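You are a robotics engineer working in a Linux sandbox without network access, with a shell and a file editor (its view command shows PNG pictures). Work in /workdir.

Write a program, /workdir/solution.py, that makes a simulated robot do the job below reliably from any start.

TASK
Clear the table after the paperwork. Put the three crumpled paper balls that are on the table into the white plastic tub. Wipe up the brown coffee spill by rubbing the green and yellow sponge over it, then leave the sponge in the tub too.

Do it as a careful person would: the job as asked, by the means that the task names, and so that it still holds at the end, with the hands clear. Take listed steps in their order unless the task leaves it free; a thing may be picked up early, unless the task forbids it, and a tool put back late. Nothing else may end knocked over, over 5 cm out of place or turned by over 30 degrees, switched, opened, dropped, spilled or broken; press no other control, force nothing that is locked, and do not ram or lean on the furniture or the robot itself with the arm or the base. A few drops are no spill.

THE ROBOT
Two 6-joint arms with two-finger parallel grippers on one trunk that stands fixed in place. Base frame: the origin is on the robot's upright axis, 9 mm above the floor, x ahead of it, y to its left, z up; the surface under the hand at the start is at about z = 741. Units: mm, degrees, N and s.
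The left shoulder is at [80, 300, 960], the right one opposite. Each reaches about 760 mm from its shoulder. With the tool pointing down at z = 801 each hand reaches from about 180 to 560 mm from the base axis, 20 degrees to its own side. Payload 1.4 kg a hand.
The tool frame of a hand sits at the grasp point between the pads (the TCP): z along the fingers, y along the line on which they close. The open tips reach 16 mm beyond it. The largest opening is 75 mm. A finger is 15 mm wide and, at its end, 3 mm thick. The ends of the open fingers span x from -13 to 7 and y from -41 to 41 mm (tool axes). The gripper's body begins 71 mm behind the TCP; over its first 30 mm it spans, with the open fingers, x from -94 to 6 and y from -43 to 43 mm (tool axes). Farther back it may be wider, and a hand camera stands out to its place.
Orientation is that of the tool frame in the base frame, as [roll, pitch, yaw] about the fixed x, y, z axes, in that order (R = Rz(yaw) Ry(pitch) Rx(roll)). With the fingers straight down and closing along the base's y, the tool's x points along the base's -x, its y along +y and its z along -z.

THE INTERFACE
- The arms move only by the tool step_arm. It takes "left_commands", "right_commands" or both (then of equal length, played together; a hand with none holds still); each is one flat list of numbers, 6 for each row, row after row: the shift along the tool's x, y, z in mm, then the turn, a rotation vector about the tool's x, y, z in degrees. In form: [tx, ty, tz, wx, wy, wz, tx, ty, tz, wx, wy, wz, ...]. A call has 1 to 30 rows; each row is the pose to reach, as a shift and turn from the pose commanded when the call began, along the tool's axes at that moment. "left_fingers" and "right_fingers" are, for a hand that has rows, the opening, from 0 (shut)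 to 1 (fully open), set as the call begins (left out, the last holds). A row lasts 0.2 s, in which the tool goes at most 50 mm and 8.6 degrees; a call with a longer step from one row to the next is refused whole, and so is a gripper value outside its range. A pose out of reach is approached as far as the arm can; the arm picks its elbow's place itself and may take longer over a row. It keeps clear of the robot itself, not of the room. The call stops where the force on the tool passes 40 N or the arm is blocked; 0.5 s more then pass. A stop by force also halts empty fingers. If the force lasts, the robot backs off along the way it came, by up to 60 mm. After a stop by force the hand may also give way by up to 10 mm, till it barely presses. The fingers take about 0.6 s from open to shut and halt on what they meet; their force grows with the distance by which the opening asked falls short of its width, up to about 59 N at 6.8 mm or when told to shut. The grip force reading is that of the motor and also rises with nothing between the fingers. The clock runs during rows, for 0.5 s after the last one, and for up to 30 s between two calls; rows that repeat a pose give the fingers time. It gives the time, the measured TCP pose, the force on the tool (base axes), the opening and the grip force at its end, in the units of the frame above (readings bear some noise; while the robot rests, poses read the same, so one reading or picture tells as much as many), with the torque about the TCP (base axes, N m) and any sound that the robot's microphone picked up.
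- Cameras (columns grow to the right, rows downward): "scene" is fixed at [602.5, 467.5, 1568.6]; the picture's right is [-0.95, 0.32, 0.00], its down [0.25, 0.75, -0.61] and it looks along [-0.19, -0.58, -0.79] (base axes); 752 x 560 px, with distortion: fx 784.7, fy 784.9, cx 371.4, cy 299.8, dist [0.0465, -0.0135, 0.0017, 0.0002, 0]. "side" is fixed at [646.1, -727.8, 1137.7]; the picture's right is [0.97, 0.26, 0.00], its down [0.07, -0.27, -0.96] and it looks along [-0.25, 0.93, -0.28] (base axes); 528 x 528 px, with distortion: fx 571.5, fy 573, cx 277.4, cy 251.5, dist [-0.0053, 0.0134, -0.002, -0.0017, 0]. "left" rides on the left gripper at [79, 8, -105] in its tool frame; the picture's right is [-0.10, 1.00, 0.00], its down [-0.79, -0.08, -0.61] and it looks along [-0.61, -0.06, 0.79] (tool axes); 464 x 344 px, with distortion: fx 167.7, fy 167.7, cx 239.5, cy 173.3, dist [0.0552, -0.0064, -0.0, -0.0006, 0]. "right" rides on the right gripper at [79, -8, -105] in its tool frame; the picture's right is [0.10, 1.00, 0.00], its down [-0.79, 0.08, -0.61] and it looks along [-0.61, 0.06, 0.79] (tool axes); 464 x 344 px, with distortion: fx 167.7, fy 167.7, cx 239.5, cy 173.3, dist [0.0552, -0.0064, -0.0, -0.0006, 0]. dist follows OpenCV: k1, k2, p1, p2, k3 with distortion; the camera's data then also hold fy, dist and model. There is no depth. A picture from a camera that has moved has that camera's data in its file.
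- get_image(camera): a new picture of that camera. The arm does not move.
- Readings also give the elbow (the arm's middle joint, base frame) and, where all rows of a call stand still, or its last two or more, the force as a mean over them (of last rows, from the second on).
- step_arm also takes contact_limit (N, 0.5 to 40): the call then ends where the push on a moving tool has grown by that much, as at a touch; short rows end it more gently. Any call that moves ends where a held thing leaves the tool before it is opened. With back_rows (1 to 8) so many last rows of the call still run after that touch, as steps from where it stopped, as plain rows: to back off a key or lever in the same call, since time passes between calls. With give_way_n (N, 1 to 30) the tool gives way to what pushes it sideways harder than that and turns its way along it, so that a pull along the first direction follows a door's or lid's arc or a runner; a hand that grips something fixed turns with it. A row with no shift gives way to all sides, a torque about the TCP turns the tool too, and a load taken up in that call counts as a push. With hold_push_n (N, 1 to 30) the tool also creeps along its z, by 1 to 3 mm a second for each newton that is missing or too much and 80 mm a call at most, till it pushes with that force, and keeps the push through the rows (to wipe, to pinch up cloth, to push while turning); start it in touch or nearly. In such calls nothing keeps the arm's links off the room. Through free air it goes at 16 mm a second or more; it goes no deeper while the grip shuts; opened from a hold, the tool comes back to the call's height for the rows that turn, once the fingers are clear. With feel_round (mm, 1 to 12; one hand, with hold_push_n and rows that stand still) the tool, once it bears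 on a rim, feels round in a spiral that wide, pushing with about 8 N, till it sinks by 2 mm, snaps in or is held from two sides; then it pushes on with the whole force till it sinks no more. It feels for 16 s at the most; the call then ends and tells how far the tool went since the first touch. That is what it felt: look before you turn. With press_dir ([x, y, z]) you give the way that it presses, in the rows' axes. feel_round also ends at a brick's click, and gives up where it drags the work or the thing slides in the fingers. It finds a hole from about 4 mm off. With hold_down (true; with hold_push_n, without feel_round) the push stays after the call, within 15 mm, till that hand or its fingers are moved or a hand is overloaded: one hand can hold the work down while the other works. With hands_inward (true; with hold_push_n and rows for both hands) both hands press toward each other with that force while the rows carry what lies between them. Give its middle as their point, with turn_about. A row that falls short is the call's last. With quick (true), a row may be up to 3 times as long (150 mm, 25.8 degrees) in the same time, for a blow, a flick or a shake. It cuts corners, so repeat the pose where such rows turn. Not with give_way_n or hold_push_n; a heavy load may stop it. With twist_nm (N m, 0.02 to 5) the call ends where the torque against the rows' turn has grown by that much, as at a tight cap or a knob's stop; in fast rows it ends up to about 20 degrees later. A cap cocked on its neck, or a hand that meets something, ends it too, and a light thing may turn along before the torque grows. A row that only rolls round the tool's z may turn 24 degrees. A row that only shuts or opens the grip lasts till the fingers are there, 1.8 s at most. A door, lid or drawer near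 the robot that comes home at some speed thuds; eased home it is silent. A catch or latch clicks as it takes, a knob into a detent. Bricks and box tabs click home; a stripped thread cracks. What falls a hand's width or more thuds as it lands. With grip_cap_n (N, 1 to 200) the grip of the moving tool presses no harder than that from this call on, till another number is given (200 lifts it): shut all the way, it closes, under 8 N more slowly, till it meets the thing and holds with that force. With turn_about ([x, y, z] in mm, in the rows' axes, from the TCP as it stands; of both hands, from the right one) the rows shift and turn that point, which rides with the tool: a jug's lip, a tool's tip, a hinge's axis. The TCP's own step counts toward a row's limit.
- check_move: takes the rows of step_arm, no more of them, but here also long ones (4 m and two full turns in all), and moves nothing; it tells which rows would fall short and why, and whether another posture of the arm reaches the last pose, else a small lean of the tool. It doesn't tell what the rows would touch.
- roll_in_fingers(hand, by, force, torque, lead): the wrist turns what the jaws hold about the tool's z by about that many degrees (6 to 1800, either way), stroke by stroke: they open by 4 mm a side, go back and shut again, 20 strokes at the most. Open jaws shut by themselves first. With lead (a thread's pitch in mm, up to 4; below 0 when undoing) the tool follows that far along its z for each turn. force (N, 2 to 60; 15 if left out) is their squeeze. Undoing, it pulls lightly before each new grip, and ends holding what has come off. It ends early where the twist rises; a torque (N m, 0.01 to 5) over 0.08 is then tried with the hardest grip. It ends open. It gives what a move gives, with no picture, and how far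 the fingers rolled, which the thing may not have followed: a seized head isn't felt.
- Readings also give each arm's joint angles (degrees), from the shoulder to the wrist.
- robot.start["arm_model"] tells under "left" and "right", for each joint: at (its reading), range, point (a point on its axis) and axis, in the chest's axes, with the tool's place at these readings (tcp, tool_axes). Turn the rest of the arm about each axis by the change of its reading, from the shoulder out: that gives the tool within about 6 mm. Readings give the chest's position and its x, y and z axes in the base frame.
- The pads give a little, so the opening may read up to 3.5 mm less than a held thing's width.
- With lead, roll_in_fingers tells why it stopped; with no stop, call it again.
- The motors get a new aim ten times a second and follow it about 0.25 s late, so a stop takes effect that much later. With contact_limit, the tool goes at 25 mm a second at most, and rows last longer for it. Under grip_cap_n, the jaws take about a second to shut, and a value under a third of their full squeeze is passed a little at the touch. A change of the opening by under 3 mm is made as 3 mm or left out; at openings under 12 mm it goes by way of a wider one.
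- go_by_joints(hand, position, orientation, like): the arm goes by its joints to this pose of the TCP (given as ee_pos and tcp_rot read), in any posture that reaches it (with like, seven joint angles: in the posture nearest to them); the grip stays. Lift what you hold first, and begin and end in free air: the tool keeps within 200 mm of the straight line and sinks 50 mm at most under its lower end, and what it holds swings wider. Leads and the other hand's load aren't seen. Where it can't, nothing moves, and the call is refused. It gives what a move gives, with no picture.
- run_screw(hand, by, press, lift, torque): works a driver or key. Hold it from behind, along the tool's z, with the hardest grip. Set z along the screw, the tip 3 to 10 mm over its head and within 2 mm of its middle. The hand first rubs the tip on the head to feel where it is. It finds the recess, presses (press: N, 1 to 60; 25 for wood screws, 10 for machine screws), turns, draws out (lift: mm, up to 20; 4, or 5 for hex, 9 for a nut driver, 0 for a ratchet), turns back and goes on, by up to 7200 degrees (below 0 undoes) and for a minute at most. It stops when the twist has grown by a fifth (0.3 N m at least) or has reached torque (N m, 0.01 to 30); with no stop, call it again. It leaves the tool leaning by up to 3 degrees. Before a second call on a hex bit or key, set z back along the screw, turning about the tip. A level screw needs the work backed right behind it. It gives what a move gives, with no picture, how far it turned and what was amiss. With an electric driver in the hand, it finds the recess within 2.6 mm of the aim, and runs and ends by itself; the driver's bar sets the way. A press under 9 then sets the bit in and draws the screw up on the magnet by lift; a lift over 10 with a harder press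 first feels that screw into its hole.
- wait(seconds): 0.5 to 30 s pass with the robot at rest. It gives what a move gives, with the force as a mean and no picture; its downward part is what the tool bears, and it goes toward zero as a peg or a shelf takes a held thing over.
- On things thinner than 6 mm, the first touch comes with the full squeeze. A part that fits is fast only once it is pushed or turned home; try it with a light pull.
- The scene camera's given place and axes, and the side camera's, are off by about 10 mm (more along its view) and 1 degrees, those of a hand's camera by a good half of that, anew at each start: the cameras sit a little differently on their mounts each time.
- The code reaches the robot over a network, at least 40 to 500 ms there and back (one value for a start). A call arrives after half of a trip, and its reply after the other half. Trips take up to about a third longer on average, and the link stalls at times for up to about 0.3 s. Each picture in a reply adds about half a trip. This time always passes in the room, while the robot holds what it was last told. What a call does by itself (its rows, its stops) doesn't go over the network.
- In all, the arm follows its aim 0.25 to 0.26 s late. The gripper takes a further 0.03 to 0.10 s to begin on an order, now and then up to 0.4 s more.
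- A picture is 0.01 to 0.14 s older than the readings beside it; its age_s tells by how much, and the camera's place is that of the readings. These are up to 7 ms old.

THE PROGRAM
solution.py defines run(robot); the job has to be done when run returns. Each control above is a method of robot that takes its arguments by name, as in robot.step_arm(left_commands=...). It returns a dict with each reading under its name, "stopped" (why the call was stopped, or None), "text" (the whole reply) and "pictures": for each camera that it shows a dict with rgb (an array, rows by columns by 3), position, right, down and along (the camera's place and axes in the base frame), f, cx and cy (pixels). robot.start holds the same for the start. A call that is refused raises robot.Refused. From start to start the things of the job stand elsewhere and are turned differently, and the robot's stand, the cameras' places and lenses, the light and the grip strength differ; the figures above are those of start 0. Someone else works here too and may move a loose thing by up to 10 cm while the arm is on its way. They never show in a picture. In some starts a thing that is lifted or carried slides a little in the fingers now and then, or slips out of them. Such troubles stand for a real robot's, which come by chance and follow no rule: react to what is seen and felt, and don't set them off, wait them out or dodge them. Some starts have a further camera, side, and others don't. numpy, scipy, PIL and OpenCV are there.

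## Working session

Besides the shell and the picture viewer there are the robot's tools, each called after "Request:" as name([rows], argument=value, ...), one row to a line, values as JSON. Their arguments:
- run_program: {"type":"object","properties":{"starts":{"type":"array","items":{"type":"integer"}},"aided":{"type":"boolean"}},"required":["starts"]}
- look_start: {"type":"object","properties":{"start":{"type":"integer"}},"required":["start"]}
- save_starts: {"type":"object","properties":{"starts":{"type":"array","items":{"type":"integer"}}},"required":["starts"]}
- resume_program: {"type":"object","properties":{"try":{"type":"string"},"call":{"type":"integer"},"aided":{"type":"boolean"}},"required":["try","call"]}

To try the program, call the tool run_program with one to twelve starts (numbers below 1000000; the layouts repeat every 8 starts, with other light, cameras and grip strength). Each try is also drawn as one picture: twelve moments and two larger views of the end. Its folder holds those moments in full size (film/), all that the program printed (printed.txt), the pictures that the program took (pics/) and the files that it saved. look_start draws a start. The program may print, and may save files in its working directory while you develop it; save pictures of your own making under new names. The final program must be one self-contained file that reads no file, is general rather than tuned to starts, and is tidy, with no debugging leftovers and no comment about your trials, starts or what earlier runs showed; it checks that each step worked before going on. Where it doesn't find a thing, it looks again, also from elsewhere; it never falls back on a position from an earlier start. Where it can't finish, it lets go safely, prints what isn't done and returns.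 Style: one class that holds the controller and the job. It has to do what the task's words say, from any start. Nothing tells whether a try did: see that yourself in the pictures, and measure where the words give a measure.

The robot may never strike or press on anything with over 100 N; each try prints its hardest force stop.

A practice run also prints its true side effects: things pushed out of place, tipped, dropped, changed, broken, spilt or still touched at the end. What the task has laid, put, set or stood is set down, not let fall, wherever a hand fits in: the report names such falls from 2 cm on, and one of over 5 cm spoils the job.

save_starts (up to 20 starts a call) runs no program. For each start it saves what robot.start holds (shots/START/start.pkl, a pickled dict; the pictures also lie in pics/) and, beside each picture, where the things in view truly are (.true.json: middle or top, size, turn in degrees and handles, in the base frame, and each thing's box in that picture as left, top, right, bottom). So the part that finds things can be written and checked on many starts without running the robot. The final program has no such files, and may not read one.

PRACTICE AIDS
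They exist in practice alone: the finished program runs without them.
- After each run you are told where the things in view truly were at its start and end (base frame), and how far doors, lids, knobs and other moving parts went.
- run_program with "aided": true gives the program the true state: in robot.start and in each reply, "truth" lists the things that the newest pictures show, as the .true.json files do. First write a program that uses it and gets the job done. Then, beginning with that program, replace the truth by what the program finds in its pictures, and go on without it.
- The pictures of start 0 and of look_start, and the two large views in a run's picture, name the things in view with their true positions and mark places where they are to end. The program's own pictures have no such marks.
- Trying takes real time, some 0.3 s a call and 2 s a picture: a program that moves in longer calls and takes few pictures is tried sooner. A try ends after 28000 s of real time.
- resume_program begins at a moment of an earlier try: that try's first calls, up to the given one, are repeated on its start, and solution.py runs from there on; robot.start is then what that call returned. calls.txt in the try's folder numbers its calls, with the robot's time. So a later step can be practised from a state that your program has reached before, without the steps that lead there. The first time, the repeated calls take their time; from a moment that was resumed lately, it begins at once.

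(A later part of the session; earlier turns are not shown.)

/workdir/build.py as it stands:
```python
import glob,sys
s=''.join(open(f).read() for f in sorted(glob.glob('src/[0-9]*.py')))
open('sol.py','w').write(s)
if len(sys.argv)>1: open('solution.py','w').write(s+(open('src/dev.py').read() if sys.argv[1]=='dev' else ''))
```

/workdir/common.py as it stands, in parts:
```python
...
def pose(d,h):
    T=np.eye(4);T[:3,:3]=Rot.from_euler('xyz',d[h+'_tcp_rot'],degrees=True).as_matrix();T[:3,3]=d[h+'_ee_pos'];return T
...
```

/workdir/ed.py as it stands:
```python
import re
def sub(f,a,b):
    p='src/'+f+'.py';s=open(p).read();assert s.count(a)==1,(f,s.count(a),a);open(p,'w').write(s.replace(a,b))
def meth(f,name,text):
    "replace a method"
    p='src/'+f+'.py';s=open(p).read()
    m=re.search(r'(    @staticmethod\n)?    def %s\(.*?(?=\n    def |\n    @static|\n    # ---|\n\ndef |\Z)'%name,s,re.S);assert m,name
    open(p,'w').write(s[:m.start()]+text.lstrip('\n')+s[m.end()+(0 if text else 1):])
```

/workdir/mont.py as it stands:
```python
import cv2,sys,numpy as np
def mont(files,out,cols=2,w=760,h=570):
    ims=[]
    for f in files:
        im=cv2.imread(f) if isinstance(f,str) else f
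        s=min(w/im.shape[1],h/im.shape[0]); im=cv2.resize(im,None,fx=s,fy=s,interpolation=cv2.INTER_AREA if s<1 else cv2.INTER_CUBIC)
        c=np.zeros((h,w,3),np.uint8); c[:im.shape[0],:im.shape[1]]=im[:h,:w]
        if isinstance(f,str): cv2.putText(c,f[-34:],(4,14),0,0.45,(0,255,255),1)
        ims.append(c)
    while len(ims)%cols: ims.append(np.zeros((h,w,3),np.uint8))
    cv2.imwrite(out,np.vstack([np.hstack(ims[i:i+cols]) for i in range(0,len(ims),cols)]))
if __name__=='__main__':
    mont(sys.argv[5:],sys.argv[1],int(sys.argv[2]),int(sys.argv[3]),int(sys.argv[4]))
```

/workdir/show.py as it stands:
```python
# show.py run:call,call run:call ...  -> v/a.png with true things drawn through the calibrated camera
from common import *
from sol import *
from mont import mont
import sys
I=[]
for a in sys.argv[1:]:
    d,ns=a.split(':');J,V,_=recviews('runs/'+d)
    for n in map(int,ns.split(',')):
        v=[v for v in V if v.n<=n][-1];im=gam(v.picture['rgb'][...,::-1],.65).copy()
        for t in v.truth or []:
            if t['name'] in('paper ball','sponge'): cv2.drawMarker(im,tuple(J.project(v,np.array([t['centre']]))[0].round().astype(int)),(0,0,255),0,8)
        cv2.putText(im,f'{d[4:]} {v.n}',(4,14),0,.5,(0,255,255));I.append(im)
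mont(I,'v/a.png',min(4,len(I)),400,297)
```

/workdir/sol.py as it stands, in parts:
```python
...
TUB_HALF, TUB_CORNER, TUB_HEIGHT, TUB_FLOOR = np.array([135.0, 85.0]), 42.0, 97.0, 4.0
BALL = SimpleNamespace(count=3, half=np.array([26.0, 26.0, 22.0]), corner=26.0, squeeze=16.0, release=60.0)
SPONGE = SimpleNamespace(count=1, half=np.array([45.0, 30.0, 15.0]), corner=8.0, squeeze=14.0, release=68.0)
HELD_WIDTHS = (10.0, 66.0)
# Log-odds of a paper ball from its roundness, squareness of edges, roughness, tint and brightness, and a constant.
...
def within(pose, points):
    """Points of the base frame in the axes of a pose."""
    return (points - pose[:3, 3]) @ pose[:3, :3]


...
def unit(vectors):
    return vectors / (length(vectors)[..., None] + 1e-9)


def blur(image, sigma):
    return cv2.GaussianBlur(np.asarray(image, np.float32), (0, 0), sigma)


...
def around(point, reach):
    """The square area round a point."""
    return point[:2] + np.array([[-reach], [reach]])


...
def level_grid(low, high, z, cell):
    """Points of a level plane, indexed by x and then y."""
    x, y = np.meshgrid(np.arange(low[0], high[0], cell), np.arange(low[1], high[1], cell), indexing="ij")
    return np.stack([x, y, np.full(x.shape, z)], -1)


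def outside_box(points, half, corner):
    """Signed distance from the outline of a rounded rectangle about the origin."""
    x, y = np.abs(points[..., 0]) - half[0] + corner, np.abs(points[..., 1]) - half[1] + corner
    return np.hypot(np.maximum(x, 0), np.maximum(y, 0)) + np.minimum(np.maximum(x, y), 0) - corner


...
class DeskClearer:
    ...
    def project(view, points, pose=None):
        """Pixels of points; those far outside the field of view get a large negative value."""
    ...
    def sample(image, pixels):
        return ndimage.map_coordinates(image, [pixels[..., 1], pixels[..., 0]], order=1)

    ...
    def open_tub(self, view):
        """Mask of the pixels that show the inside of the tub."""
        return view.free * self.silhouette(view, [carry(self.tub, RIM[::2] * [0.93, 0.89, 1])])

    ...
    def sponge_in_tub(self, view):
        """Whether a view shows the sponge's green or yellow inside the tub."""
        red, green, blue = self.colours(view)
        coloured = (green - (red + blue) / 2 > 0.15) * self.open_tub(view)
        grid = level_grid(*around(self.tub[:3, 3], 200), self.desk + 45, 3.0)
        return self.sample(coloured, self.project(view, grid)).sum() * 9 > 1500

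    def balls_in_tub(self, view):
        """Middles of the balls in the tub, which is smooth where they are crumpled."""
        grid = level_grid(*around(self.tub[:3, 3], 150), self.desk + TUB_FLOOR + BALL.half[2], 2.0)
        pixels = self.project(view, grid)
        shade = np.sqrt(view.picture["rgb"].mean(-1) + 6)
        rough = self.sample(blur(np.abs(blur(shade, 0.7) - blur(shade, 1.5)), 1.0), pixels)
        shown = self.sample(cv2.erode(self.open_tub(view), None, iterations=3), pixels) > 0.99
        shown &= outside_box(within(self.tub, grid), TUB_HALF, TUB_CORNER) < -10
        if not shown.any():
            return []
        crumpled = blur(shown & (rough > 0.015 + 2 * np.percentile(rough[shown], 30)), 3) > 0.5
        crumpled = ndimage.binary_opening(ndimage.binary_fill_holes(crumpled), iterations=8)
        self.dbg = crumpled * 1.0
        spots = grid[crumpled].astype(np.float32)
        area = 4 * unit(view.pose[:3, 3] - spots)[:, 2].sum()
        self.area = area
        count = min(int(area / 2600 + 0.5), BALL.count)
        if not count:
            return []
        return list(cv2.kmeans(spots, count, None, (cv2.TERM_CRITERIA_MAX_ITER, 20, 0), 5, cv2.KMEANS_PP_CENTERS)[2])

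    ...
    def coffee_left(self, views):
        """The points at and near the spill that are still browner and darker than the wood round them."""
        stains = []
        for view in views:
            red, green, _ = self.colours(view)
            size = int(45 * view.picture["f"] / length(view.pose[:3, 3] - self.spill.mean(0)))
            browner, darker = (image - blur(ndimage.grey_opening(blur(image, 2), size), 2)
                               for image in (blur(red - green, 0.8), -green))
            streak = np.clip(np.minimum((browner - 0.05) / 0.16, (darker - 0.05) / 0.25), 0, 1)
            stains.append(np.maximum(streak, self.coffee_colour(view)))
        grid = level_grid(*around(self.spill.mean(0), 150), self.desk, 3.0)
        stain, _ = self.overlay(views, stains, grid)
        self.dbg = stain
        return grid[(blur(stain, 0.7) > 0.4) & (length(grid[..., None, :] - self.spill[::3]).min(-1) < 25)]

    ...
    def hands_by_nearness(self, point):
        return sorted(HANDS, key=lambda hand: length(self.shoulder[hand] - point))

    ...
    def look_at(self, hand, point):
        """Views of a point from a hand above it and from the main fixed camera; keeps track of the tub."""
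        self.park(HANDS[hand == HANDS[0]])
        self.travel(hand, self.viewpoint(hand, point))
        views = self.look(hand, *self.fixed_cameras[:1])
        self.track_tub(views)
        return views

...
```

```bash
cd /workdir && cat > e6.py <<'E'
from ed import *
meth('4find','balls_in_tub','''
    def balls_in_tub(self, view):
        """How many balls a view shows in the tub, which is smooth where they are crumpled."""
        grid = level_grid(*around(self.tub[:3, 3], 150), self.desk + TUB_FLOOR + BALL.half[2], 2.0)
        pixels = self.project(view, grid)
        shade = np.sqrt(view.picture["rgb"].mean(-1) + 6)
        rough = self.sample(blur(np.abs(blur(shade, 0.7) - blur(shade, 1.5)), 1.0), pixels)
        shown = self.sample(cv2.erode(self.open_tub(view), None, iterations=3), pixels) > 0.99
        shown &= outside_box(within(self.tub, grid), TUB_HALF, TUB_CORNER) < -10
        if not shown.any():
            return 0
        crumpled = blur(shown & (rough > 0.012 + 2 * np.percentile(rough[shown], 30)), 3) > 0.5
        crumpled = ndimage.binary_opening(ndimage.binary_fill_holes(crumpled), iterations=8)
        return round(4 * unit(view.pose[:3, 3] - grid[crumpled])[:, 2].sum() / BALL_PATCH)
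''')
sub('1head','HELD_WIDTHS =','BALL_PATCH = 2600.0\nHELD_WIDTHS =')
sub('4find','        self.dbg = stain\n','')
E
python e6.py; python build.py dev
```

```text
(no output)
```

Request:
run_program(starts=[59,7,48,10], aided=true)

```text
start 59: the program ran to its end; ended at 262 s after 122 calls; force stops 0; side effects: sponge was laid on the spill, not wiped over it; picture: runs/010_start59/film.png
truly, at the start (base frame, mm): paper ball middle [722.0, -96.0, 775.0], turned -117.0 degrees; white tub middle [395.0, 139.0, 805.0], turned -178.0 degrees; paper ball middle [503.0, -33.0, 775.0], turned -16.0 degrees; paper ball middle [738.0, 28.0, 775.0], turned 67.0 degrees; sponge middle [312.0, -31.0, 771.0]; stapler arm middle [626.0, -276.0, 795.0], turned to -0.0 degrees (shut 0.0, open 5.0); staple carrier middle [626.0, -277.0, 783.0], turned to -0.0 degrees (shut 0.0, open 10.0); staple magazine middle [626.0, -260.0, 779.0], slid to 0.0 (shut 0.0, open 60.0); eraser middle [601.0, 211.0, 760.0], turned -158.0 degrees; stapler middle [626.0, -277.0, 763.0], turned -178.0 degrees; loose job slip middle [500.0, 503.0, 755.0], its own corners [[463.0, 555.0, 755.0], [463.0, 450.0, 755.0], [537.0, 450.0, 755.0], [537.0, 555.0, 755.0]], 100% lying open; third printed page middle [326.0, -588.0, 755.0], its own corners [[429.0, -408.0, 755.0], [213.0, -413.0, 755.0], [223.0, -769.0, 758.0], [439.0, -763.0, 756.0]], 100% lying open; second printed page middle [328.0, -590.0, 755.0], its own corners [[433.0, -410.0, 755.0], [217.0, -414.0, 755.0], [223.0, -770.0, 759.0], [439.0, -766.0, 757.0]], 100% lying open; first printed page middle [327.0, -591.0, 756.0], its own corners [[431.0, -411.0, 755.0], [215.0, -416.0, 755.0], [223.0, -771.0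, 759.0], [439.0, -767.0, 757.0]], 100% lying open; slip pad middle [604.0, 537.0, 759.0], turned -83.0 degrees; cardboard tray middle [610.0, -553.0, 780.0], turned -178.0 degrees
truly, at the end (base frame, mm): paper ball middle [378.0, 102.0, 778.0], turned -45.0 degrees; white tub middle [388.0, 141.0, 805.0], turned -178.0 degrees; paper ball middle [299.0, 136.0, 777.0], turned -15.0 degrees; paper ball middle [366.0, 172.0, 778.0], turned -56.0 degrees; sponge middle [312.0, -31.0, 771.0]; eraser middle [601.0, 211.0, 760.0], turned -158.0 degrees; third printed page middle [326.0, -588.0, 755.0], its own corners [[429.0, -408.0, 755.0], [213.0, -413.0, 755.0], [223.0, -769.0, 758.0], [439.0, -763.0, 756.0]], 100% lying open; first printed page middle [327.0, -591.0, 756.0], its own corners [[431.0, -411.0, 755.0], [215.0, -416.0, 755.0], [223.0, -771.0, 759.0], [439.0, -767.0, 757.0]], 100% lying open; second printed page middle [328.0, -590.0, 755.0], its own corners [[433.0, -410.0, 755.0], [217.0, -414.0, 755.0], [223.0, -770.0, 759.0], [439.0, -766.0, 757.0]], 100% lying open; marker pen middle [760.0, 242.0, 764.0], turned -163.0 degrees; loose job slip middle [500.0, 503.0, 755.0], its own corners [[463.0, 555.0, 755.0], [463.0, 450.0, 755.0], [537.0, 450.0, 755.0], [537.0, 555.0, 755.0]], 100% lying open
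truly, parts that move: stapler arm turns from 0 (shut) to 5 (open) degrees: -0 at the start, -0 to -0 on the way, -0 at the end; staple carrier turns from 0 (shut) to 10 (open) degrees: -0 at the start, -0 to -0 on the way, -0 at the end; staple magazine slides from 0 (shut) to 60 (open) mm: 0 at the start, 0 to 0 on the way, 0 at the end; punch lever turns from 0 (shut) to 17 (open) degrees: -0 at the start, -0 to -0 on the way, -0 at the end; punch pins slides from 0 (shut) to 9 (open) mm: -0 at the start, -0 to -0 on the way, -0 at the end

                                                         ~~~~~~~~~^^^^^^
  File "solution.py", line 1316, in g
    r = f(self, *a, **k); x = ''
  File "solution.py", line 1206, in stow
    if self.count_in_tub(kind) >= kind.count or (recounts and set_down >= kind.count):
       ~~~~~~~~~~~~~~~~~^^^^^^
  File "solution.py", line 1316, in g
    r = f(self, *a, **k); x = ''
  File "solution.py", line 1192, in count_in_tub
    return len(self.balls_in_tub(view)) if kind is BALL else int(self.sponge_in_tub(view))
           ~~~^^^^^^^^^^^^^^^^^^^^^^^^^
TypeError: object of type 'int' has no len()

calls 122 cpu 19

start 7: the program ran to its end; ended at 246 s after 114 calls; force stops 0; side effects: sponge was laid on the spill, not wiped over it; picture: runs/010_start7/film.png
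truly, at the start (base frame, mm): paper ball middle [671.0, -72.0, 765.0], turned 173.0 degrees; white tub middle [393.0, 151.0, 795.0], turned -174.0 degrees; paper ball middle [668.0, 15.0, 765.0], turned -98.0 degrees; paper ball middle [736.0, 98.0, 764.0], turned -162.0 degrees; sponge middle [486.0, -20.0, 761.0]; eraser middle [592.0, 239.0, 750.0], turned -154.0 degrees; loose job slip middle [471.0, 522.0, 745.0], its own corners [[430.0, 572.0, 745.0], [438.0, 467.0, 745.0], [512.0, 473.0, 745.0], [504.0, 577.0, 745.0]], 100% lying open; stapler arm middle [654.0, -245.0, 784.0], turned to -0.0 degrees (shut 0.0, open 5.0); staple carrier middle [654.0, -246.0, 772.0], turned to -0.0 degrees (shut 0.0, open 10.0); staple magazine middle [652.0, -230.0, 769.0], slid to 0.0 (shut 0.0, open 60.0); stapler middle [654.0, -247.0, 753.0], turned -174.0 degrees; third printed page middle [376.0, -579.0, 745.0], its own corners [[466.0, -391.0, 745.0], [251.0, -413.0, 745.0], [287.0, -767.0, 748.0], [502.0, -745.0, 746.0]], 100% lying open; second printed page middle [379.0, -580.0, 745.0], its own corners [[471.0, -393.0, 745.0], [255.0, -413.0, 745.0], [287.0, -767.0, 749.0], [502.0, -748.0, 747.0]], 100% lying open; first printed page middle [378.0, -581.0, 745.0], its own corners [[469.0, -394.0, 745.0], [254.0, -414.0, 745.0], [288.0, -769.0, 749.0], [503.0, -748.0, 747.0]], 100% lying open; slip pad middle [573.0, 563.0, 749.0], turned -79.0 degrees; cardboard tray middle [657.0, -522.0, 769.0], turned -174.0 degrees
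truly, at the end (base frame, mm): paper ball middle [310.0, 137.0, 768.0], turned 173.0 degrees; white tub middle [393.0, 148.0, 795.0], turned -173.0 degrees; paper ball middle [372.0, 107.0, 768.0], turned -37.0 degrees; paper ball middle [372.0, 182.0, 767.0], turned 122.0 degrees; sponge middle [486.0, -20.0, 761.0]; eraser middle [592.0, 239.0, 750.0], turned -154.0 degrees; marker pen middle [749.0, 281.0, 754.0], turned -159.0 degrees; third printed page middle [376.0, -579.0, 745.0], its own corners [[466.0, -391.0, 745.0], [251.0, -413.0, 745.0], [287.0, -767.0, 748.0], [502.0, -745.0, 746.0]], 100% lying open; first printed page middle [378.0, -581.0, 745.0], its own corners [[469.0, -394.0, 745.0], [254.0, -414.0, 745.0], [288.0, -769.0, 749.0], [503.0, -748.0, 747.0]], 100% lying open; second printed page middle [379.0, -580.0, 745.0], its own corners [[471.0, -393.0, 745.0], [255.0, -413.0, 745.0], [287.0, -767.0, 749.0], [502.0, -748.0, 747.0]], 100% lying open; loose job slip middle [471.0, 522.0, 745.0], its own corners [[430.0, 572.0, 745.0], [438.0, 467.0, 745.0], [512.0, 473.0, 745.0], [504.0, 577.0, 745.0]], 100% lying open
truly, parts that move: stapler arm turns from 0 (shut) to 5 (open) degrees: -0 at the start, -0 to -0 on the way, -0 at the end; staple carrier turns from 0 (shut) to 10 (open) degrees: -0 at the start, -0 to -0 on the way, -0 at the end; staple magazine slides from 0 (shut) to 60 (open) mm: 0 at the start, 0 to 0 on the way, 0 at the end; punch lever turns from 0 (shut) to 17 (open) degrees: -0 at the start, -0 to -0 on the way, -0 at the end; punch pins slides from 0 (shut) to 9 (open) mm: -0 at the start, -0 to -0 on the way, -0 at the end

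                                                         ~~~~~~~~~^^^^^^
  File "solution.py", line 1316, in g
    r = f(self, *a, **k); x = ''
  File "solution.py", line 1206, in stow
    if self.count_in_tub(kind) >= kind.count or (recounts and set_down >= kind.count):
       ~~~~~~~~~~~~~~~~~^^^^^^
  File "solution.py", line 1316, in g
    r = f(self, *a, **k); x = ''
  File "solution.py", line 1192, in count_in_tub
    return len(self.balls_in_tub(view)) if kind is BALL else int(self.sponge_in_tub(view))
           ~~~^^^^^^^^^^^^^^^^^^^^^^^^^
TypeError: object of type 'int' has no len()

calls 114 cpu 18

start 48: the program ran to its end; ended at 230 s after 117 calls; force stops 0; side effects: sponge was laid on the spill, not wiped over it; picture: runs/010_start48/film.png
truly, at the start (base frame, mm): paper ball middle [610.0, -200.0, 771.0], turned -171.0 degrees; white tub middle [460.0, 64.0, 801.0], turned -176.0 degrees; paper ball middle [565.0, -95.0, 772.0], turned -83.0 degrees; paper ball middle [715.0, 25.0, 771.0], turned -58.0 degrees; sponge middle [425.0, -96.0, 767.0]; loose job slip middle [552.0, 431.0, 751.0], its own corners [[514.0, 482.0, 751.0], [517.0, 377.0, 751.0], [591.0, 380.0, 751.0], [587.0, 485.0, 751.0]], 100% lying open; rubber stamp middle [528.0, 560.0, 790.0], turned -96.0 degrees; stapler arm middle [704.0, -343.0, 791.0], turned to -0.0 degrees (shut 0.0, open 5.0); staple magazine middle [703.0, -327.0, 775.0], slid to 0.0 (shut 0.0, open 60.0); staple carrier middle [704.0, -344.0, 779.0], turned to -0.0 degrees (shut 0.0, open 10.0); slip pad middle [655.0, 468.0, 755.0], turned -81.0 degrees; eraser middle [662.0, 143.0, 757.0], turned -156.0 degrees; stapler middle [704.0, -344.0, 759.0], turned -177.0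 degrees; third printed page middle [414.0, -665.0, 751.0], its own corners [[511.0, -481.0, 751.0], [295.0, -494.0, 751.0], [317.0, -849.0, 754.0], [532.0, -836.0, 752.0]], 100% lying open; second printed page middle [416.0, -667.0, 751.0], its own corners [[515.0, -483.0, 751.0], [299.0, -494.0, 751.0], [317.0, -850.0, 755.0], [533.0, -839.0, 753.0]], 100% lying open; first printed page middle [415.0, -668.0, 752.0], its own corners [[513.0, -484.0, 752.0], [298.0, -496.0, 752.0], [317.0, -851.0, 755.0], [533.0, -840.0, 753.0]], 100% lying open
truly, at the end (base frame, mm): paper ball middle [435.0, 32.0, 774.0], turned -95.0 degrees; white tub middle [458.0, 63.0, 801.0], turned -176.0 degrees; paper ball middle [376.0, 53.0, 775.0], turned -85.0 degrees; paper ball middle [482.0, 64.0, 774.0], turned -152.0 degrees; sponge middle [425.0, -96.0, 767.0]; eraser middle [662.0, 143.0, 757.0], turned -156.0 degrees; marker pen middle [820.0, 179.0, 760.0], turned -161.0 degrees; loose job slip middle [552.0, 431.0, 751.0], its own corners [[514.0, 482.0, 751.0], [517.0, 377.0, 751.0], [591.0, 380.0, 751.0], [587.0, 485.0, 751.0]], 100% lying open
truly, parts that move: stapler arm turns from 0 (shut) to 5 (open) degrees: -0 at the start, -0 to -0 on the way, -0 at the end; staple magazine slides from 0 (shut) to 60 (open) mm: 0 at the start, 0 to 0 on the way, 0 at the end; staple carrier turns from 0 (shut) to 10 (open) degrees: -0 at the start, -0 to -0 on the way, -0 at the end; punch lever turns from 0 (shut) to 17 (open) degrees: -0 at the start, -0 to -0 on the way, -0 at the end; punch pins slides from 0 (shut) to 9 (open) mm: -0 at the start, -0 to -0 on the way, -0 at the end

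                                                         ~~~~~~~~~^^^^^^
  File "solution.py", line 1316, in g
    r = f(self, *a, **k); x = ''
  File "solution.py", line 1206, in stow
    if self.count_in_tub(kind) >= kind.count or (recounts and set_down >= kind.count):
       ~~~~~~~~~~~~~~~~~^^^^^^
  File "solution.py", line 1316, in g
    r = f(self, *a, **k); x = ''
  File "solution.py", line 1192, in count_in_tub
    return len(self.balls_in_tub(view)) if kind is BALL else int(self.sponge_in_tub(view))
           ~~~^^^^^^^^^^^^^^^^^^^^^^^^^
TypeError: object of type 'int' has no len()

calls 117 cpu 21

start 10: the program ran to its end; ended at 273 s after 121 calls; force stops 0; side effects: sponge was laid on the spill, not wiped over it; picture: runs/010_start10/film.png
truly, at the start (base frame, mm): paper ball middle [590.0, -141.0, 774.0], turned 120.0 degrees; white tub middle [413.0, 119.0, 804.0], turned -174.0 degrees; paper ball middle [628.0, 84.0, 775.0], turned -92.0 degrees; paper ball middle [634.0, 6.0, 774.0], turned -98.0 degrees; sponge middle [349.0, -172.0, 770.0]; loose job slip middle [494.0, 489.0, 754.0], its own corners [[454.0, 539.0, 754.0], [461.0, 434.0, 754.0], [535.0, 439.0, 754.0], [528.0, 544.0, 754.0]], 100% lying open; eraser middle [613.0, 205.0, 760.0], turned -154.0 degrees; stapler arm middle [671.0, -280.0, 794.0], turned to -0.0 degrees (shut 0.0, open 5.0); staple carrier middle [671.0, -281.0, 782.0], turned to -0.0 degrees (shut 0.0, open 10.0); staple magazine middle [669.0, -264.0, 778.0], slid to 0.0 (shut 0.0, open 60.0); stapler middle [671.0, -281.0, 762.0], turned -175.0 degrees; slip pad middle [596.0, 530.0, 758.0], turned -79.0 degrees; third printed page middle [391.0, -611.0, 754.0], its own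 corners [[482.0, -424.0, 754.0], [267.0, -444.0, 754.0], [300.0, -798.0, 757.0], [515.0, -778.0, 755.0]], 100% lying open; second printed page middle [393.0, -612.0, 754.0], its own corners [[486.0, -426.0, 754.0], [271.0, -444.0, 754.0], [300.0, -798.0, 758.0], [515.0, -781.0, 756.0]], 100% lying open; first printed page middle [392.0, -614.0, 755.0], its own corners [[484.0, -427.0, 755.0], [269.0, -446.0, 755.0], [300.0, -800.0, 758.0], [515.0, -782.0, 756.0]], 100% lying open; rubber stamp middle [466.0, 617.0, 793.0], turned -94.0 degrees
truly, at the end (base frame, mm): paper ball middle [330.0, 114.0, 777.0], turned 99.0 degrees; white tub middle [415.0, 121.0, 804.0], turned -174.0 degrees; paper ball middle [390.0, 155.0, 778.0], turned -92.0 degrees; paper ball middle [392.0, 83.0, 777.0], turned -69.0 degrees; sponge middle [349.0, -172.0, 770.0]; eraser middle [613.0, 205.0, 760.0], turned -154.0 degrees; marker pen middle [770.0, 246.0, 763.0], turned -159.0 degrees; third printed page middle [391.0, -611.0, 754.0], its own corners [[482.0, -424.0, 754.0], [267.0, -444.0, 754.0], [300.0, -798.0, 757.0], [515.0, -778.0, 755.0]], 100% lying open; first printed page middle [392.0, -614.0, 755.0], its own corners [[484.0, -427.0, 755.0], [269.0, -446.0, 755.0], [300.0, -800.0, 758.0], [515.0, -782.0, 756.0]], 100% lying open; second printed page middle [393.0, -612.0, 754.0], its own corners [[486.0, -426.0, 754.0], [271.0, -444.0, 754.0], [300.0, -798.0, 758.0], [515.0, -781.0, 756.0]], 100% lying open; loose job slip middle [494.0, 489.0, 754.0], its own corners [[454.0, 539.0, 754.0], [461.0, 434.0, 754.0], [535.0, 439.0, 754.0], [528.0, 544.0, 754.0]], 100% lying open
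truly, parts that move: stapler arm turns from 0 (shut) to 5 (open) degrees: -0 at the start, -0 to -0 on the way, -0 at the end; staple carrier turns from 0 (shut) to 10 (open) degrees: -0 at the start, -0 to -0 on the way, -0 at the end; staple magazine slides from 0 (shut) to 60 (open) mm: 0 at the start, 0 to 0 on the way, 0 at the end; punch lever turns from 0 (shut) to 17 (open) degrees: -0 at the start, -0 to -0 on the way, -0 at the end; punch pins slides from 0 (shut) to 9 (open) mm: -0 at the start, -0 to -0 on the way, -0 at the end

                                                         ~~~~~~~~~^^^^^^
  File "solution.py", line 1316, in g
    r = f(self, *a, **k); x = ''
  File "solution.py", line 1206, in stow
    if self.count_in_tub(kind) >= kind.count or (recounts and set_down >= kind.count):
       ~~~~~~~~~~~~~~~~~^^^^^^
  File "solution.py", line 1316, in g
    r = f(self, *a, **k); x = ''
  File "solution.py", line 1192, in count_in_tub
    return len(self.balls_in_tub(view)) if kind is BALL else int(self.sponge_in_tub(view))
           ~~~^^^^^^^^^^^^^^^^^^^^^^^^^
TypeError: object of type 'int' has no len()

calls 121 cpu 28
```

```bash
cd /workdir && python - <<'E'
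from ed import *
sub('7job','len(self.balls_in_tub(view))','self.balls_in_tub(view)')
E
python build.py dev; python t26.py 600 010; for s in 59 7 48 10; do ./lg 010_start$s 150 | grep 'balls_in\|False\|None $\|STOP'; done; python -m pyflakes sol.py 2>&1 | head
```

```text
010_start10 70 r p+2.4 r651 t53 est [-1. -0.  3.] ball [-11.  -5. -12.] w 36.4 36.4
010_start10 104 l p-2.9 r608 t57 est [ 1.  4. -0.] ball [-10.  -1.  -5.] w 37.1 37.1
010_start48 98 r p+3.7 r731 t70 est [-2.  2.  1.] ball [-16.   5. -29.] w 33.2 32.9
010_start59 78 r p+5.4 r693 t62 est [ 2.  5. -0.] ball [-18. -27. -23.] w 34.2 34.2
010_start59 105 l p+1.4 r731 t62 est [-15.  -1.   3.] ball [  1.   1. -16.] w 41.9 41.8
010_start7 45 r p+5.2 r652 t56 est [ 3.  8. -0.] ball [-17.  -6. -10.] w 33.0 33.0
010_start7 70 r p+5.2 r685 t62 est [ 5.  5. -0.] ball [-21. -10. -17.] w 38.8 37.8
010_start7 97 l p-0.7 r706 t57 est [-12.   1.   3.] ball [ 2. -2. -8.] w 36.0 36.0
#122 balls_in_tub left -> 1 
 return len(self.balls_in_tub(view)) if kind is BALL else int(self.sponge_in_tub(view))
#114 balls_in_tub left -> 1 
 return len(self.balls_in_tub(view)) if kind is BALL else int(self.sponge_in_tub(view))
#117 balls_in_tub left -> 2 
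 return len(self.balls_in_tub(view)) if kind is BALL else int(self.sponge_in_tub(view))
#92 close_look left B(630 82 775) v5.5 -> None 
#121 balls_in_tub left -> 1 
 return len(self.balls_in_tub(view)) if kind is BALL else int(self.sponge_in_tub(view))
python3.13: No module named pyflakes
```

```bash
cd /workdir && python show.py 010_start59:121 010_start7:113 010_start48:116 010_start10:120
```

```text
(no output)
```

View /workdir/v/a.png

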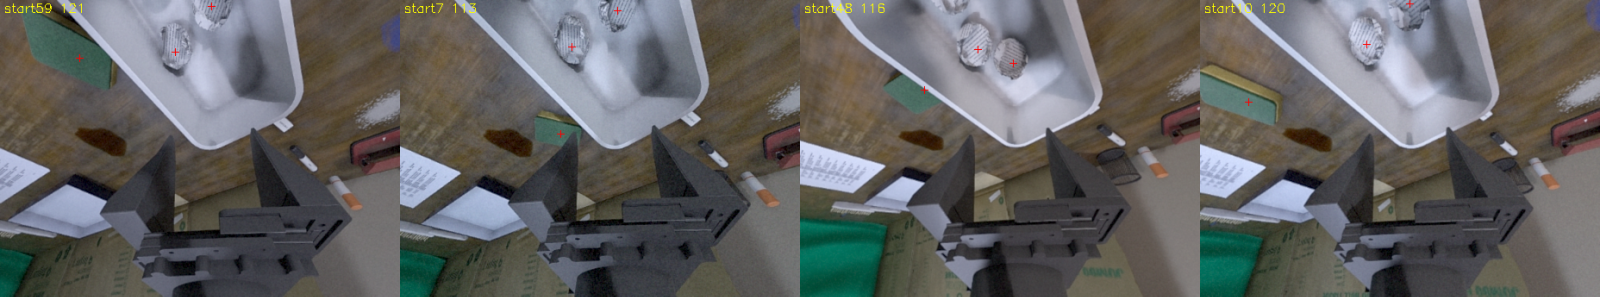

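```bash
cd /workdir && python - <<'E'
from ed import *
meth('7job','count_in_tub','''
    def count_in_tub(self, kind):
        """Looks from above how many things of a kind are in the tub."""
        middle = self.tub[:3, 3]
        view = self.look_at(self.hands_by_nearness(middle)[0], middle)[0]
        return self.balls_in_tub(view) if kind is BALL else int(self.sponge_in_tub(view))
''')
E
python build.py dev
```

```text
(no output)
```

Request:
run_program(starts=[105,109,110,115,124,130], aided=true)

```text
start 105: the program ran to its end; ended at 442 s after 211 calls; force stops 0; side effects: none; picture: runs/011_start105/film.png
truly, at the start (base frame, mm): paper ball middle [459.0, -466.0, 776.0], turned -58.0 degrees; white tub middle [462.0, -106.0, 806.0], turned 142.0 degrees; paper ball middle [422.0, -396.0, 777.0], turned 139.0 degrees; paper ball middle [689.0, -362.0, 776.0], turned 102.0 degrees; sponge middle [389.0, -259.0, 772.0]; staple magazine middle [379.0, -559.0, 780.0], slid to 0.0 (shut 0.0, open 60.0); stapler arm middle [369.0, -572.0, 796.0], turned to -0.0 degrees (shut 0.0, open 5.0); staple carrier middle [369.0, -572.0, 784.0], turned to -0.0 degrees (shut 0.0, open 10.0); stapler middle [368.0, -573.0, 764.0], turned 141.0 degrees; eraser middle [665.0, -184.0, 762.0], turned 162.0 degrees; marker pen middle [806.0, -264.0, 765.0], turned 157.0 degrees; loose job slip middle [778.0, 103.0, 757.0], its own corners [[784.0, 167.0, 756.0], [716.0, 87.0, 756.0], [772.0, 39.0, 756.0], [840.0, 119.0, 756.0]], 100% lying open
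truly, at the end (base frame, mm): paper ball middle [412.0, -112.0, 779.0], turned 5.0 degrees; white tub middle [462.0, -105.0, 806.0], turned 141.0 degrees; paper ball middle [404.0, -49.0, 779.0], turned 158.0 degrees; paper ball middle [461.0, -123.0, 781.0], turned 77.0 degrees; sponge middle [505.0, -124.0, 790.0]; third printed page middle [-62.0, -615.0, 756.0], its own corners [[133.0, -544.0, 756.0], [-35.0, -408.0, 756.0], [-258.0, -686.0, 760.0], [-90.0, -821.0, 758.0]], 100% lying open; second printed page middle [-61.0, -617.0, 757.0], its own corners [[135.0, -548.0, 757.0], [-32.0, -411.0, 757.0], [-258.0, -686.0, 760.0], [-91.0, -823.0, 758.0]], 100% lying open; first printed page middle [-63.0, -618.0, 757.0], its own corners [[133.0, -548.0, 757.0], [-34.0, -411.0, 757.0], [-259.0, -688.0, 761.0], [-92.0, -824.0, 759.0]], 100% lying open; stapler arm middle [369.0, -572.0, 796.0], turned to -0.0 degrees (shut 0.0, open 5.0); staple carrier middle [369.0, -572.0, 784.0], turned to -0.0 degrees (shut 0.0, open 10.0); staple magazine middle [379.0, -559.0, 780.0], slid to 0.0 (shut 0.0, open 60.0); stapler middle [368.0, -573.0, 764.0], turned 141.0 degrees; cardboard tray middle [177.0, -772.0, 781.0], turned 142.0 degrees
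truly, parts that move: staple magazine slides from 0 (shut) to 60 (open) mm: 0 at the start, 0 to 0 on the way, 0 at the end; stapler arm turns from 0 (shut) to 5 (open) degrees: -0 at the start, -0 to -0 on the way, -0 at the end; staple carrier turns from 0 (shut) to 10 (open) degrees: -0 at the start, -0 to -0 on the way, -0 at the end; punch lever turns from 0 (shut) to 17 (open) degrees: -0 at the start, -0 to -0 on the way, -0 at the end; punch pins slides from 0 (shut) to 9 (open) mm: -0 at the start, -0 to -0 on the way, -0 at the end
The desk is cleared.
calls 211 cpu 38

start 109: the program ran to its end; ended at 402 s after 181 calls; force stops 0; side effects: none; picture: runs/011_start109/film.png
truly, at the start (base frame, mm): paper ball middle [532.0, -83.0, 776.0], turned -138.0 degrees; white tub middle [378.0, 158.0, 806.0], turned -177.0 degrees; paper ball middle [485.0, 26.0, 776.0], turned -110.0 degrees; paper ball middle [620.0, 168.0, 775.0], turned -175.0 degrees; sponge middle [289.0, -42.0, 772.0]; eraser middle [582.0, 234.0, 761.0], turned -157.0 degrees; stapler arm middle [616.0, -253.0, 795.0], turned to -0.0 degrees (shut 0.0, open 5.0); staple carrier middle [616.0, -253.0, 783.0], turned to -0.0 degrees (shut 0.0, open 10.0); staple magazine middle [615.0, -237.0, 780.0], slid to 0.0 (shut 0.0, open 60.0); stapler middle [616.0, -254.0, 764.0], turned -177.0 degrees; loose job slip middle [476.0, 524.0, 756.0], its own corners [[438.0, 576.0, 756.0], [440.0, 471.0, 756.0], [514.0, 472.0, 756.0], [512.0, 577.0, 756.0]], 100% lying open; third printed page middle [321.0, -570.0, 756.0], its own corners [[421.0, -388.0, 756.0], [205.0, -397.0, 756.0], [221.0, -753.0, 759.0], [437.0, -743.0, 757.0]], 100% lying open; second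 printed page middle [323.0, -572.0, 756.0], its own corners [[425.0, -390.0, 756.0], [209.0, -397.0, 756.0], [222.0, -753.0, 760.0], [437.0, -746.0, 758.0]], 100% lying open; first printed page middle [322.0, -573.0, 756.0], its own corners [[423.0, -391.0, 756.0], [207.0, -399.0, 756.0], [222.0, -755.0, 760.0], [437.0, -746.0, 758.0]], 100% lying open; cardboard tray middle [605.0, -529.0, 780.0], turned -177.0 degrees; slip pad middle [580.0, 559.0, 760.0], turned -82.0 degrees
truly, at the end (base frame, mm): paper ball middle [357.0, 117.0, 779.0], turned -18.0 degrees; white tub middle [380.0, 154.0, 806.0], turned -177.0 degrees; paper ball middle [294.0, 148.0, 779.0], turned -25.0 degrees; paper ball middle [354.0, 188.0, 778.0], turned 170.0 degrees; sponge middle [441.0, 146.0, 775.0]; third printed page middle [321.0, -570.0, 756.0], its own corners [[421.0, -388.0, 756.0], [205.0, -397.0, 756.0], [221.0, -753.0, 759.0], [437.0, -743.0, 757.0]], 100% lying open; first printed page middle [322.0, -573.0, 756.0], its own corners [[423.0, -391.0, 756.0], [207.0, -399.0, 756.0], [222.0, -755.0, 760.0], [437.0, -746.0, 758.0]], 100% lying open; second printed page middle [323.0, -572.0, 756.0], its own corners [[425.0, -390.0, 756.0], [209.0, -397.0, 756.0], [222.0, -753.0, 760.0], [437.0, -746.0, 758.0]], 100% lying open
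truly, parts that move: stapler arm turns from 0 (shut) to 5 (open) degrees: -0 at the start, -0 to -0 on the way, -0 at the end; staple carrier turns from 0 (shut) to 10 (open) degrees: -0 at the start, -0 to -0 on the way, -0 at the end; staple magazine slides from 0 (shut) to 60 (open) mm: 0 at the start, 0 to 0 on the way, 0 at the end; punch lever turns from 0 (shut) to 17 (open) degrees: -0 at the start, -0 to -0 on the way, -0 at the end; punch pins slides from 0 (shut) to 9 (open) mm: -0 at the start, -0 to -0 on the way, -0 at the end; ink pad lid turns from 0 (shut) to 178 (open) degrees: 178 at the start, 178 to 178 on the way, 178 at the end
The desk is cleared.
calls 181 cpu 32

start 110: the program ran to its end; ended at 459 s after 189 calls; force stops 0; side effects: none; picture: runs/011_start110/film.png
truly, at the start (base frame, mm): paper ball middle [662.0, -24.0, 765.0], turned 160.0 degrees; white tub middle [433.0, 224.0, 795.0], turned -177.0 degrees; paper ball middle [713.0, 71.0, 765.0], turned -124.0 degrees; paper ball middle [538.0, 78.0, 765.0], turned 145.0 degrees; sponge middle [403.0, 40.0, 761.0]; third printed page middle [379.0, -505.0, 745.0], its own corners [[478.0, -322.0, 745.0], [262.0, -332.0, 745.0], [280.0, -688.0, 748.0], [495.0, -677.0, 746.0]], 100% lying open; second printed page middle [381.0, -506.0, 745.0], its own corners [[482.0, -324.0, 745.0], [267.0, -332.0, 745.0], [280.0, -688.0, 749.0], [496.0, -680.0, 747.0]], 100% lying open; first printed page middle [380.0, -507.0, 746.0], its own corners [[481.0, -325.0, 745.0], [265.0, -334.0, 745.0], [280.0, -690.0, 749.0], [496.0, -680.0, 747.0]], 100% lying open; eraser middle [637.0, 301.0, 750.0], turned -157.0 degrees; stapler arm middle [673.0, -186.0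, 785.0], turned to -0.0 degrees (shut 0.0, open 5.0); staple carrier middle [673.0, -187.0, 773.0], turned to -0.0 degrees (shut 0.0, open 10.0); stapler middle [673.0, -187.0, 753.0], turned -177.0 degrees; staple magazine middle [672.0, -170.0, 769.0], slid to 0.0 (shut 0.0, open 60.0); cardboard tray middle [662.0, -463.0, 770.0], turned -177.0 degrees; loose job slip middle [530.0, 590.0, 745.0], its own corners [[492.0, 642.0, 745.0], [494.0, 537.0, 745.0], [568.0, 538.0, 745.0], [566.0, 643.0, 745.0]], 100% lying open; marker pen middle [795.0, 335.0, 754.0], turned -162.0 degrees
truly, at the end (base frame, mm): paper ball middle [410.0, 260.0, 768.0], turned 133.0 degrees; white tub middle [433.0, 224.0, 795.0], turned -177.0 degrees; paper ball middle [403.0, 186.0, 767.0], turned -22.0 degrees; paper ball middle [351.0, 219.0, 768.0], turned -76.0 degrees; sponge middle [484.0, 199.0, 764.0]; third printed page middle [379.0, -505.0, 745.0], its own corners [[478.0, -322.0, 745.0], [262.0, -332.0, 745.0], [280.0, -688.0, 748.0], [495.0, -677.0, 746.0]], 100% lying open; first printed page middle [380.0, -507.0, 746.0], its own corners [[481.0, -325.0, 745.0], [265.0, -334.0, 745.0], [280.0, -690.0, 749.0], [496.0, -680.0, 747.0]], 100% lying open; second printed page middle [381.0, -506.0, 745.0], its own corners [[482.0, -324.0, 745.0], [267.0, -332.0, 745.0], [280.0, -688.0, 749.0], [496.0, -680.0, 747.0]], 100% lying open
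truly, parts that move: stapler arm turns from 0 (shut) to 5 (open) degrees: -0 at the start, -0 to -0 on the way, -0 at the end; staple carrier turns from 0 (shut) to 10 (open) degrees: -0 at the start, -0 to -0 on the way, -0 at the end; staple magazine slides from 0 (shut) to 60 (open) mm: 0 at the start, 0 to 0 on the way, 0 at the end; punch lever turns from 0 (shut) to 17 (open) degrees: -0 at the start, -0 to -0 on the way, -0 at the end
The desk is cleared.
calls 189 cpu 42

start 115: the program ran to its end; ended at 364 s after 168 calls; force stops 0; side effects: none; picture: runs/011_start115/film.png
truly, at the start (base frame, mm): paper ball middle [722.0, -96.0, 773.0], turned -117.0 degrees; white tub middle [395.0, 139.0, 802.0], turned -178.0 degrees; paper ball middle [503.0, -33.0, 773.0], turned -16.0 degrees; paper ball middle [738.0, 28.0, 772.0], turned 67.0 degrees; sponge middle [312.0, -31.0, 769.0]; stapler arm middle [626.0, -276.0, 792.0], turned to -0.0 degrees (shut 0.0, open 5.0); staple carrier middle [626.0, -277.0, 780.0], turned to -0.0 degrees (shut 0.0, open 10.0); eraser middle [601.0, 211.0, 758.0], turned -158.0 degrees; staple magazine middle [626.0, -260.0, 776.0], slid to 0.0 (shut 0.0, open 60.0); stapler middle [626.0, -277.0, 760.0], turned -178.0 degrees; loose job slip middle [500.0, 503.0, 753.0], its own corners [[463.0, 555.0, 753.0], [463.0, 450.0, 753.0], [537.0, 450.0, 753.0], [537.0, 555.0, 753.0]], 100% lying open; third printed page middle [326.0, -588.0, 753.0], its own corners [[429.0, -408.0, 753.0], [213.0, -413.0, 753.0], [223.0, -769.0, 756.0], [439.0, -763.0, 754.0]], 100% lying open; second printed page middle [328.0, -590.0, 753.0], its own corners [[433.0, -410.0, 753.0], [217.0, -414.0,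 753.0], [223.0, -770.0, 756.0], [439.0, -766.0, 755.0]], 100% lying open; first printed page middle [327.0, -591.0, 753.0], its own corners [[431.0, -411.0, 753.0], [215.0, -416.0, 753.0], [223.0, -771.0, 757.0], [439.0, -767.0, 755.0]], 100% lying open; slip pad middle [604.0, 537.0, 756.0], turned -83.0 degrees; cardboard tray middle [610.0, -553.0, 777.0], turned -178.0 degrees
truly, at the end (base frame, mm): paper ball middle [384.0, 100.0, 777.0], turned -43.0 degrees; white tub middle [397.0, 141.0, 802.0], turned -178.0 degrees; paper ball middle [313.0, 137.0, 776.0], turned -6.0 degrees; paper ball middle [372.0, 174.0, 775.0], turned -61.0 degrees; sponge middle [453.0, 131.0, 772.0]; third printed page middle [326.0, -588.0, 753.0], its own corners [[429.0, -408.0, 753.0], [213.0, -413.0, 753.0], [223.0, -769.0, 756.0], [439.0, -763.0, 754.0]], 100% lying open; first printed page middle [327.0, -591.0, 753.0], its own corners [[431.0, -411.0, 753.0], [215.0, -416.0, 753.0], [223.0, -771.0, 757.0], [439.0, -767.0, 755.0]], 100% lying open; second printed page middle [328.0, -590.0, 753.0], its own corners [[433.0, -410.0, 753.0], [217.0, -414.0, 753.0], [223.0, -770.0, 756.0], [439.0, -766.0, 755.0]], 100% lying open
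truly, parts that move: stapler arm turns from 0 (shut) to 5 (open) degrees: -0 at the start, -0 to -0 on the way, -0 at the end; staple carrier turns from 0 (shut) to 10 (open) degrees: -0 at the start, -0 to -0 on the way, -0 at the end; staple magazine slides from 0 (shut) to 60 (open) mm: 0 at the start, 0 to 0 on the way, 0 at the end; punch lever turns from 0 (shut) to 17 (open) degrees: -0 at the start, -0 to -0 on the way, -0 at the end; punch pins slides from 0 (shut) to 9 (open) mm: -0 at the start, -0 to -0 on the way, -0 at the end
The desk is cleared.
calls 168 cpu 27

start 124: the program ran to its end; ended at 722 s after 313 calls; force stops 0; side effects: none; picture: runs/011_start124/film.png
truly, at the start (base frame, mm): paper ball middle [549.0, -213.0, 780.0], turned 111.0 degrees; white tub middle [354.0, 159.0, 809.0], turned -174.0 degrees; paper ball middle [481.0, -42.0, 780.0], turned 43.0 degrees; paper ball middle [705.0, 148.0, 779.0], turned 166.0 degrees; sponge middle [270.0, -57.0, 776.0]; eraser middle [553.0, 245.0, 765.0], turned -154.0 degrees; stapler arm middle [612.0, -240.0, 799.0], turned to -0.0 degrees (shut 0.0, open 5.0); staple carrier middle [612.0, -240.0, 787.0], turned to -0.0 degrees (shut 0.0, open 10.0); staple magazine middle [610.0, -224.0, 783.0], slid to 0.0 (shut 0.0, open 60.0); stapler middle [612.0, -241.0, 767.0], turned -175.0 degrees; loose job slip middle [434.0, 529.0, 760.0], its own corners [[393.0, 579.0, 759.0], [400.0, 474.0, 759.0], [474.0, 479.0, 759.0], [467.0, 584.0, 760.0]], 100% lying open; third printed page middle [333.0, -572.0, 759.0], its own corners [[423.0, -384.0, 759.0], [208.0, -404.0, 759.0], [242.0, -759.0, 763.0], [457.0, -739.0, 761.0]], 100% lying open; second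 printed page middle [335.0, -573.0, 760.0], its own corners [[428.0, -386.0, 760.0], [213.0, -404.0, 760.0], [243.0, -759.0, 763.0], [458.0, -741.0, 761.0]], 100% lying open; first printed page middle [334.0, -574.0, 760.0], its own corners [[426.0, -387.0, 760.0], [211.0, -406.0, 760.0], [243.0, -761.0, 764.0], [458.0, -742.0, 762.0]], 100% lying open; cardboard tray middle [614.0, -517.0, 784.0], turned -174.0 degrees; slip pad middle [535.0, 570.0, 763.0], turned -79.0 degrees
truly, at the end (base frame, mm): paper ball middle [335.0, 130.0, 783.0], turned 168.0 degrees; white tub middle [354.0, 158.0, 809.0], turned -174.0 degrees; paper ball middle [266.0, 143.0, 782.0], turned 57.0 degrees; paper ball middle [344.0, 178.0, 790.0], turned 102.0 degrees; sponge middle [407.0, 169.0, 779.0]; third printed page middle [333.0, -572.0, 759.0], its own corners [[423.0, -384.0, 759.0], [208.0, -404.0, 759.0], [242.0, -759.0, 763.0], [457.0, -739.0, 761.0]], 100% lying open; first printed page middle [334.0, -574.0, 760.0], its own corners [[426.0, -387.0, 760.0], [211.0, -406.0, 760.0], [243.0, -761.0, 764.0], [458.0, -742.0, 762.0]], 100% lying open; second printed page middle [335.0, -573.0, 760.0], its own corners [[428.0, -386.0, 760.0], [213.0, -404.0, 760.0], [243.0, -759.0, 763.0], [458.0, -741.0, 761.0]], 100% lying open; loose job slip middle [434.0, 529.0, 760.0], its own corners [[393.0, 579.0, 759.0], [400.0, 474.0, 759.0], [474.0, 479.0, 759.0], [467.0, 584.0, 760.0]], 100% lying open; rubber stamp middle [406.0, 657.0, 798.0], turned -94.0 degrees
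truly, parts that move: stapler arm turns from 0 (shut) to 5 (open) degrees: -0 at the start, -0 to -0 on the way, -0 at the end; staple carrier turns from 0 (shut) to 10 (open) degrees: -0 at the start, -0 to -0 on the way, -0 at the end; staple magazine slides from 0 (shut) to 60 (open) mm: 0 at the start, 0 to 0 on the way, 0 at the end; punch lever turns from 0 (shut) to 17 (open) degrees: -0 at the start, -0 to -0 on the way, -0 at the end; punch pins slides from 0 (shut) to 9 (open) mm: -0 at the start, -0 to -0 on the way, -0 at the end; ink pad lid turns from 0 (shut) to 178 (open) degrees: 178 at the start, 178 to 178 on the way, 178 at the end
The desk is cleared.
calls 313 cpu 49

start 130: the program ran to its end; ended at 420 s after 182 calls; force stops 0; side effects: none; picture: runs/011_start130/film.png
truly, at the start (base frame, mm): paper ball middle [535.0, -96.0, 779.0], turned 120.0 degrees; white tub middle [359.0, 164.0, 809.0], turned -174.0 degrees; paper ball middle [573.0, 129.0, 779.0], turned -92.0 degrees; paper ball middle [579.0, 51.0, 779.0], turned -98.0 degrees; sponge middle [294.0, -127.0, 775.0]; eraser middle [559.0, 249.0, 764.0], turned -154.0 degrees; stapler arm middle [616.0, -235.0, 799.0], turned to -0.0 degrees (shut 0.0, open 5.0); staple carrier middle [616.0, -236.0, 787.0], turned to -0.0 degrees (shut 0.0, open 10.0); staple magazine middle [614.0, -219.0, 783.0], slid to 0.0 (shut 0.0, open 60.0); stapler middle [616.0, -236.0, 767.0], turned -175.0 degrees; loose job slip middle [440.0, 534.0, 759.0], its own corners [[399.0, 584.0, 759.0], [406.0, 479.0, 759.0], [480.0, 484.0, 759.0], [473.0, 589.0, 759.0]], 100% lying open; third printed page middle [336.0, -566.0, 759.0], its own corners [[427.0,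 -379.0, 759.0], [212.0, -399.0, 759.0], [245.0, -753.0, 762.0], [460.0, -734.0, 760.0]], 100% lying open; second printed page middle [338.0, -568.0, 759.0], its own corners [[432.0, -381.0, 759.0], [216.0, -399.0, 759.0], [245.0, -754.0, 763.0], [461.0, -736.0, 761.0]], 100% lying open; first printed page middle [338.0, -569.0, 760.0], its own corners [[430.0, -382.0, 759.0], [215.0, -401.0, 759.0], [245.0, -755.0, 763.0], [461.0, -737.0, 761.0]], 100% lying open; cardboard tray middle [617.0, -512.0, 784.0], turned -174.0 degrees; slip pad middle [541.0, 574.0, 763.0], turned -79.0 degrees
truly, at the end (base frame, mm): paper ball middle [338.0, 139.0, 782.0], turned 156.0 degrees; white tub middle [359.0, 164.0, 809.0], turned -174.0 degrees; paper ball middle [332.0, 200.0, 782.0], turned -175.0 degrees; paper ball middle [272.0, 156.0, 782.0], turned -96.0 degrees; sponge middle [400.0, 173.0, 778.0]; third printed page middle [336.0, -566.0, 759.0], its own corners [[427.0, -379.0, 759.0], [212.0, -399.0, 759.0], [245.0, -753.0, 762.0], [460.0, -734.0, 760.0]], 100% lying open; first printed page middle [338.0, -569.0, 760.0], its own corners [[430.0, -382.0, 759.0], [215.0, -401.0, 759.0], [245.0, -755.0, 763.0], [461.0, -737.0, 761.0]], 100% lying open; second printed page middle [338.0, -568.0, 759.0], its own corners [[432.0, -381.0, 759.0], [216.0, -399.0, 759.0], [245.0, -754.0, 763.0], [461.0, -736.0, 761.0]], 100% lying open; loose job slip middle [440.0, 534.0, 759.0], its own corners [[399.0, 584.0, 759.0], [406.0, 479.0, 759.0], [480.0, 484.0, 759.0], [473.0, 589.0, 759.0]], 100% lying open
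truly, parts that move: stapler arm turns from 0 (shut) to 5 (open) degrees: -0 at the start, -0 to -0 on the way, -0 at the end; staple carrier turns from 0 (shut) to 10 (open) degrees: -0 at the start, -0 to -0 on the way, -0 at the end; staple magazine slides from 0 (shut) to 60 (open) mm: 0 at the start, 0 to 0 on the way, 0 at the end; punch lever turns from 0 (shut) to 17 (open) degrees: -0 at the start, -0 to -0 on the way, -0 at the end; punch pins slides from 0 (shut) to 9 (open) mm: -0 at the start, -0 to -0 on the way, -0 at the end
The desk is cleared.
calls 182 cpu 34
```

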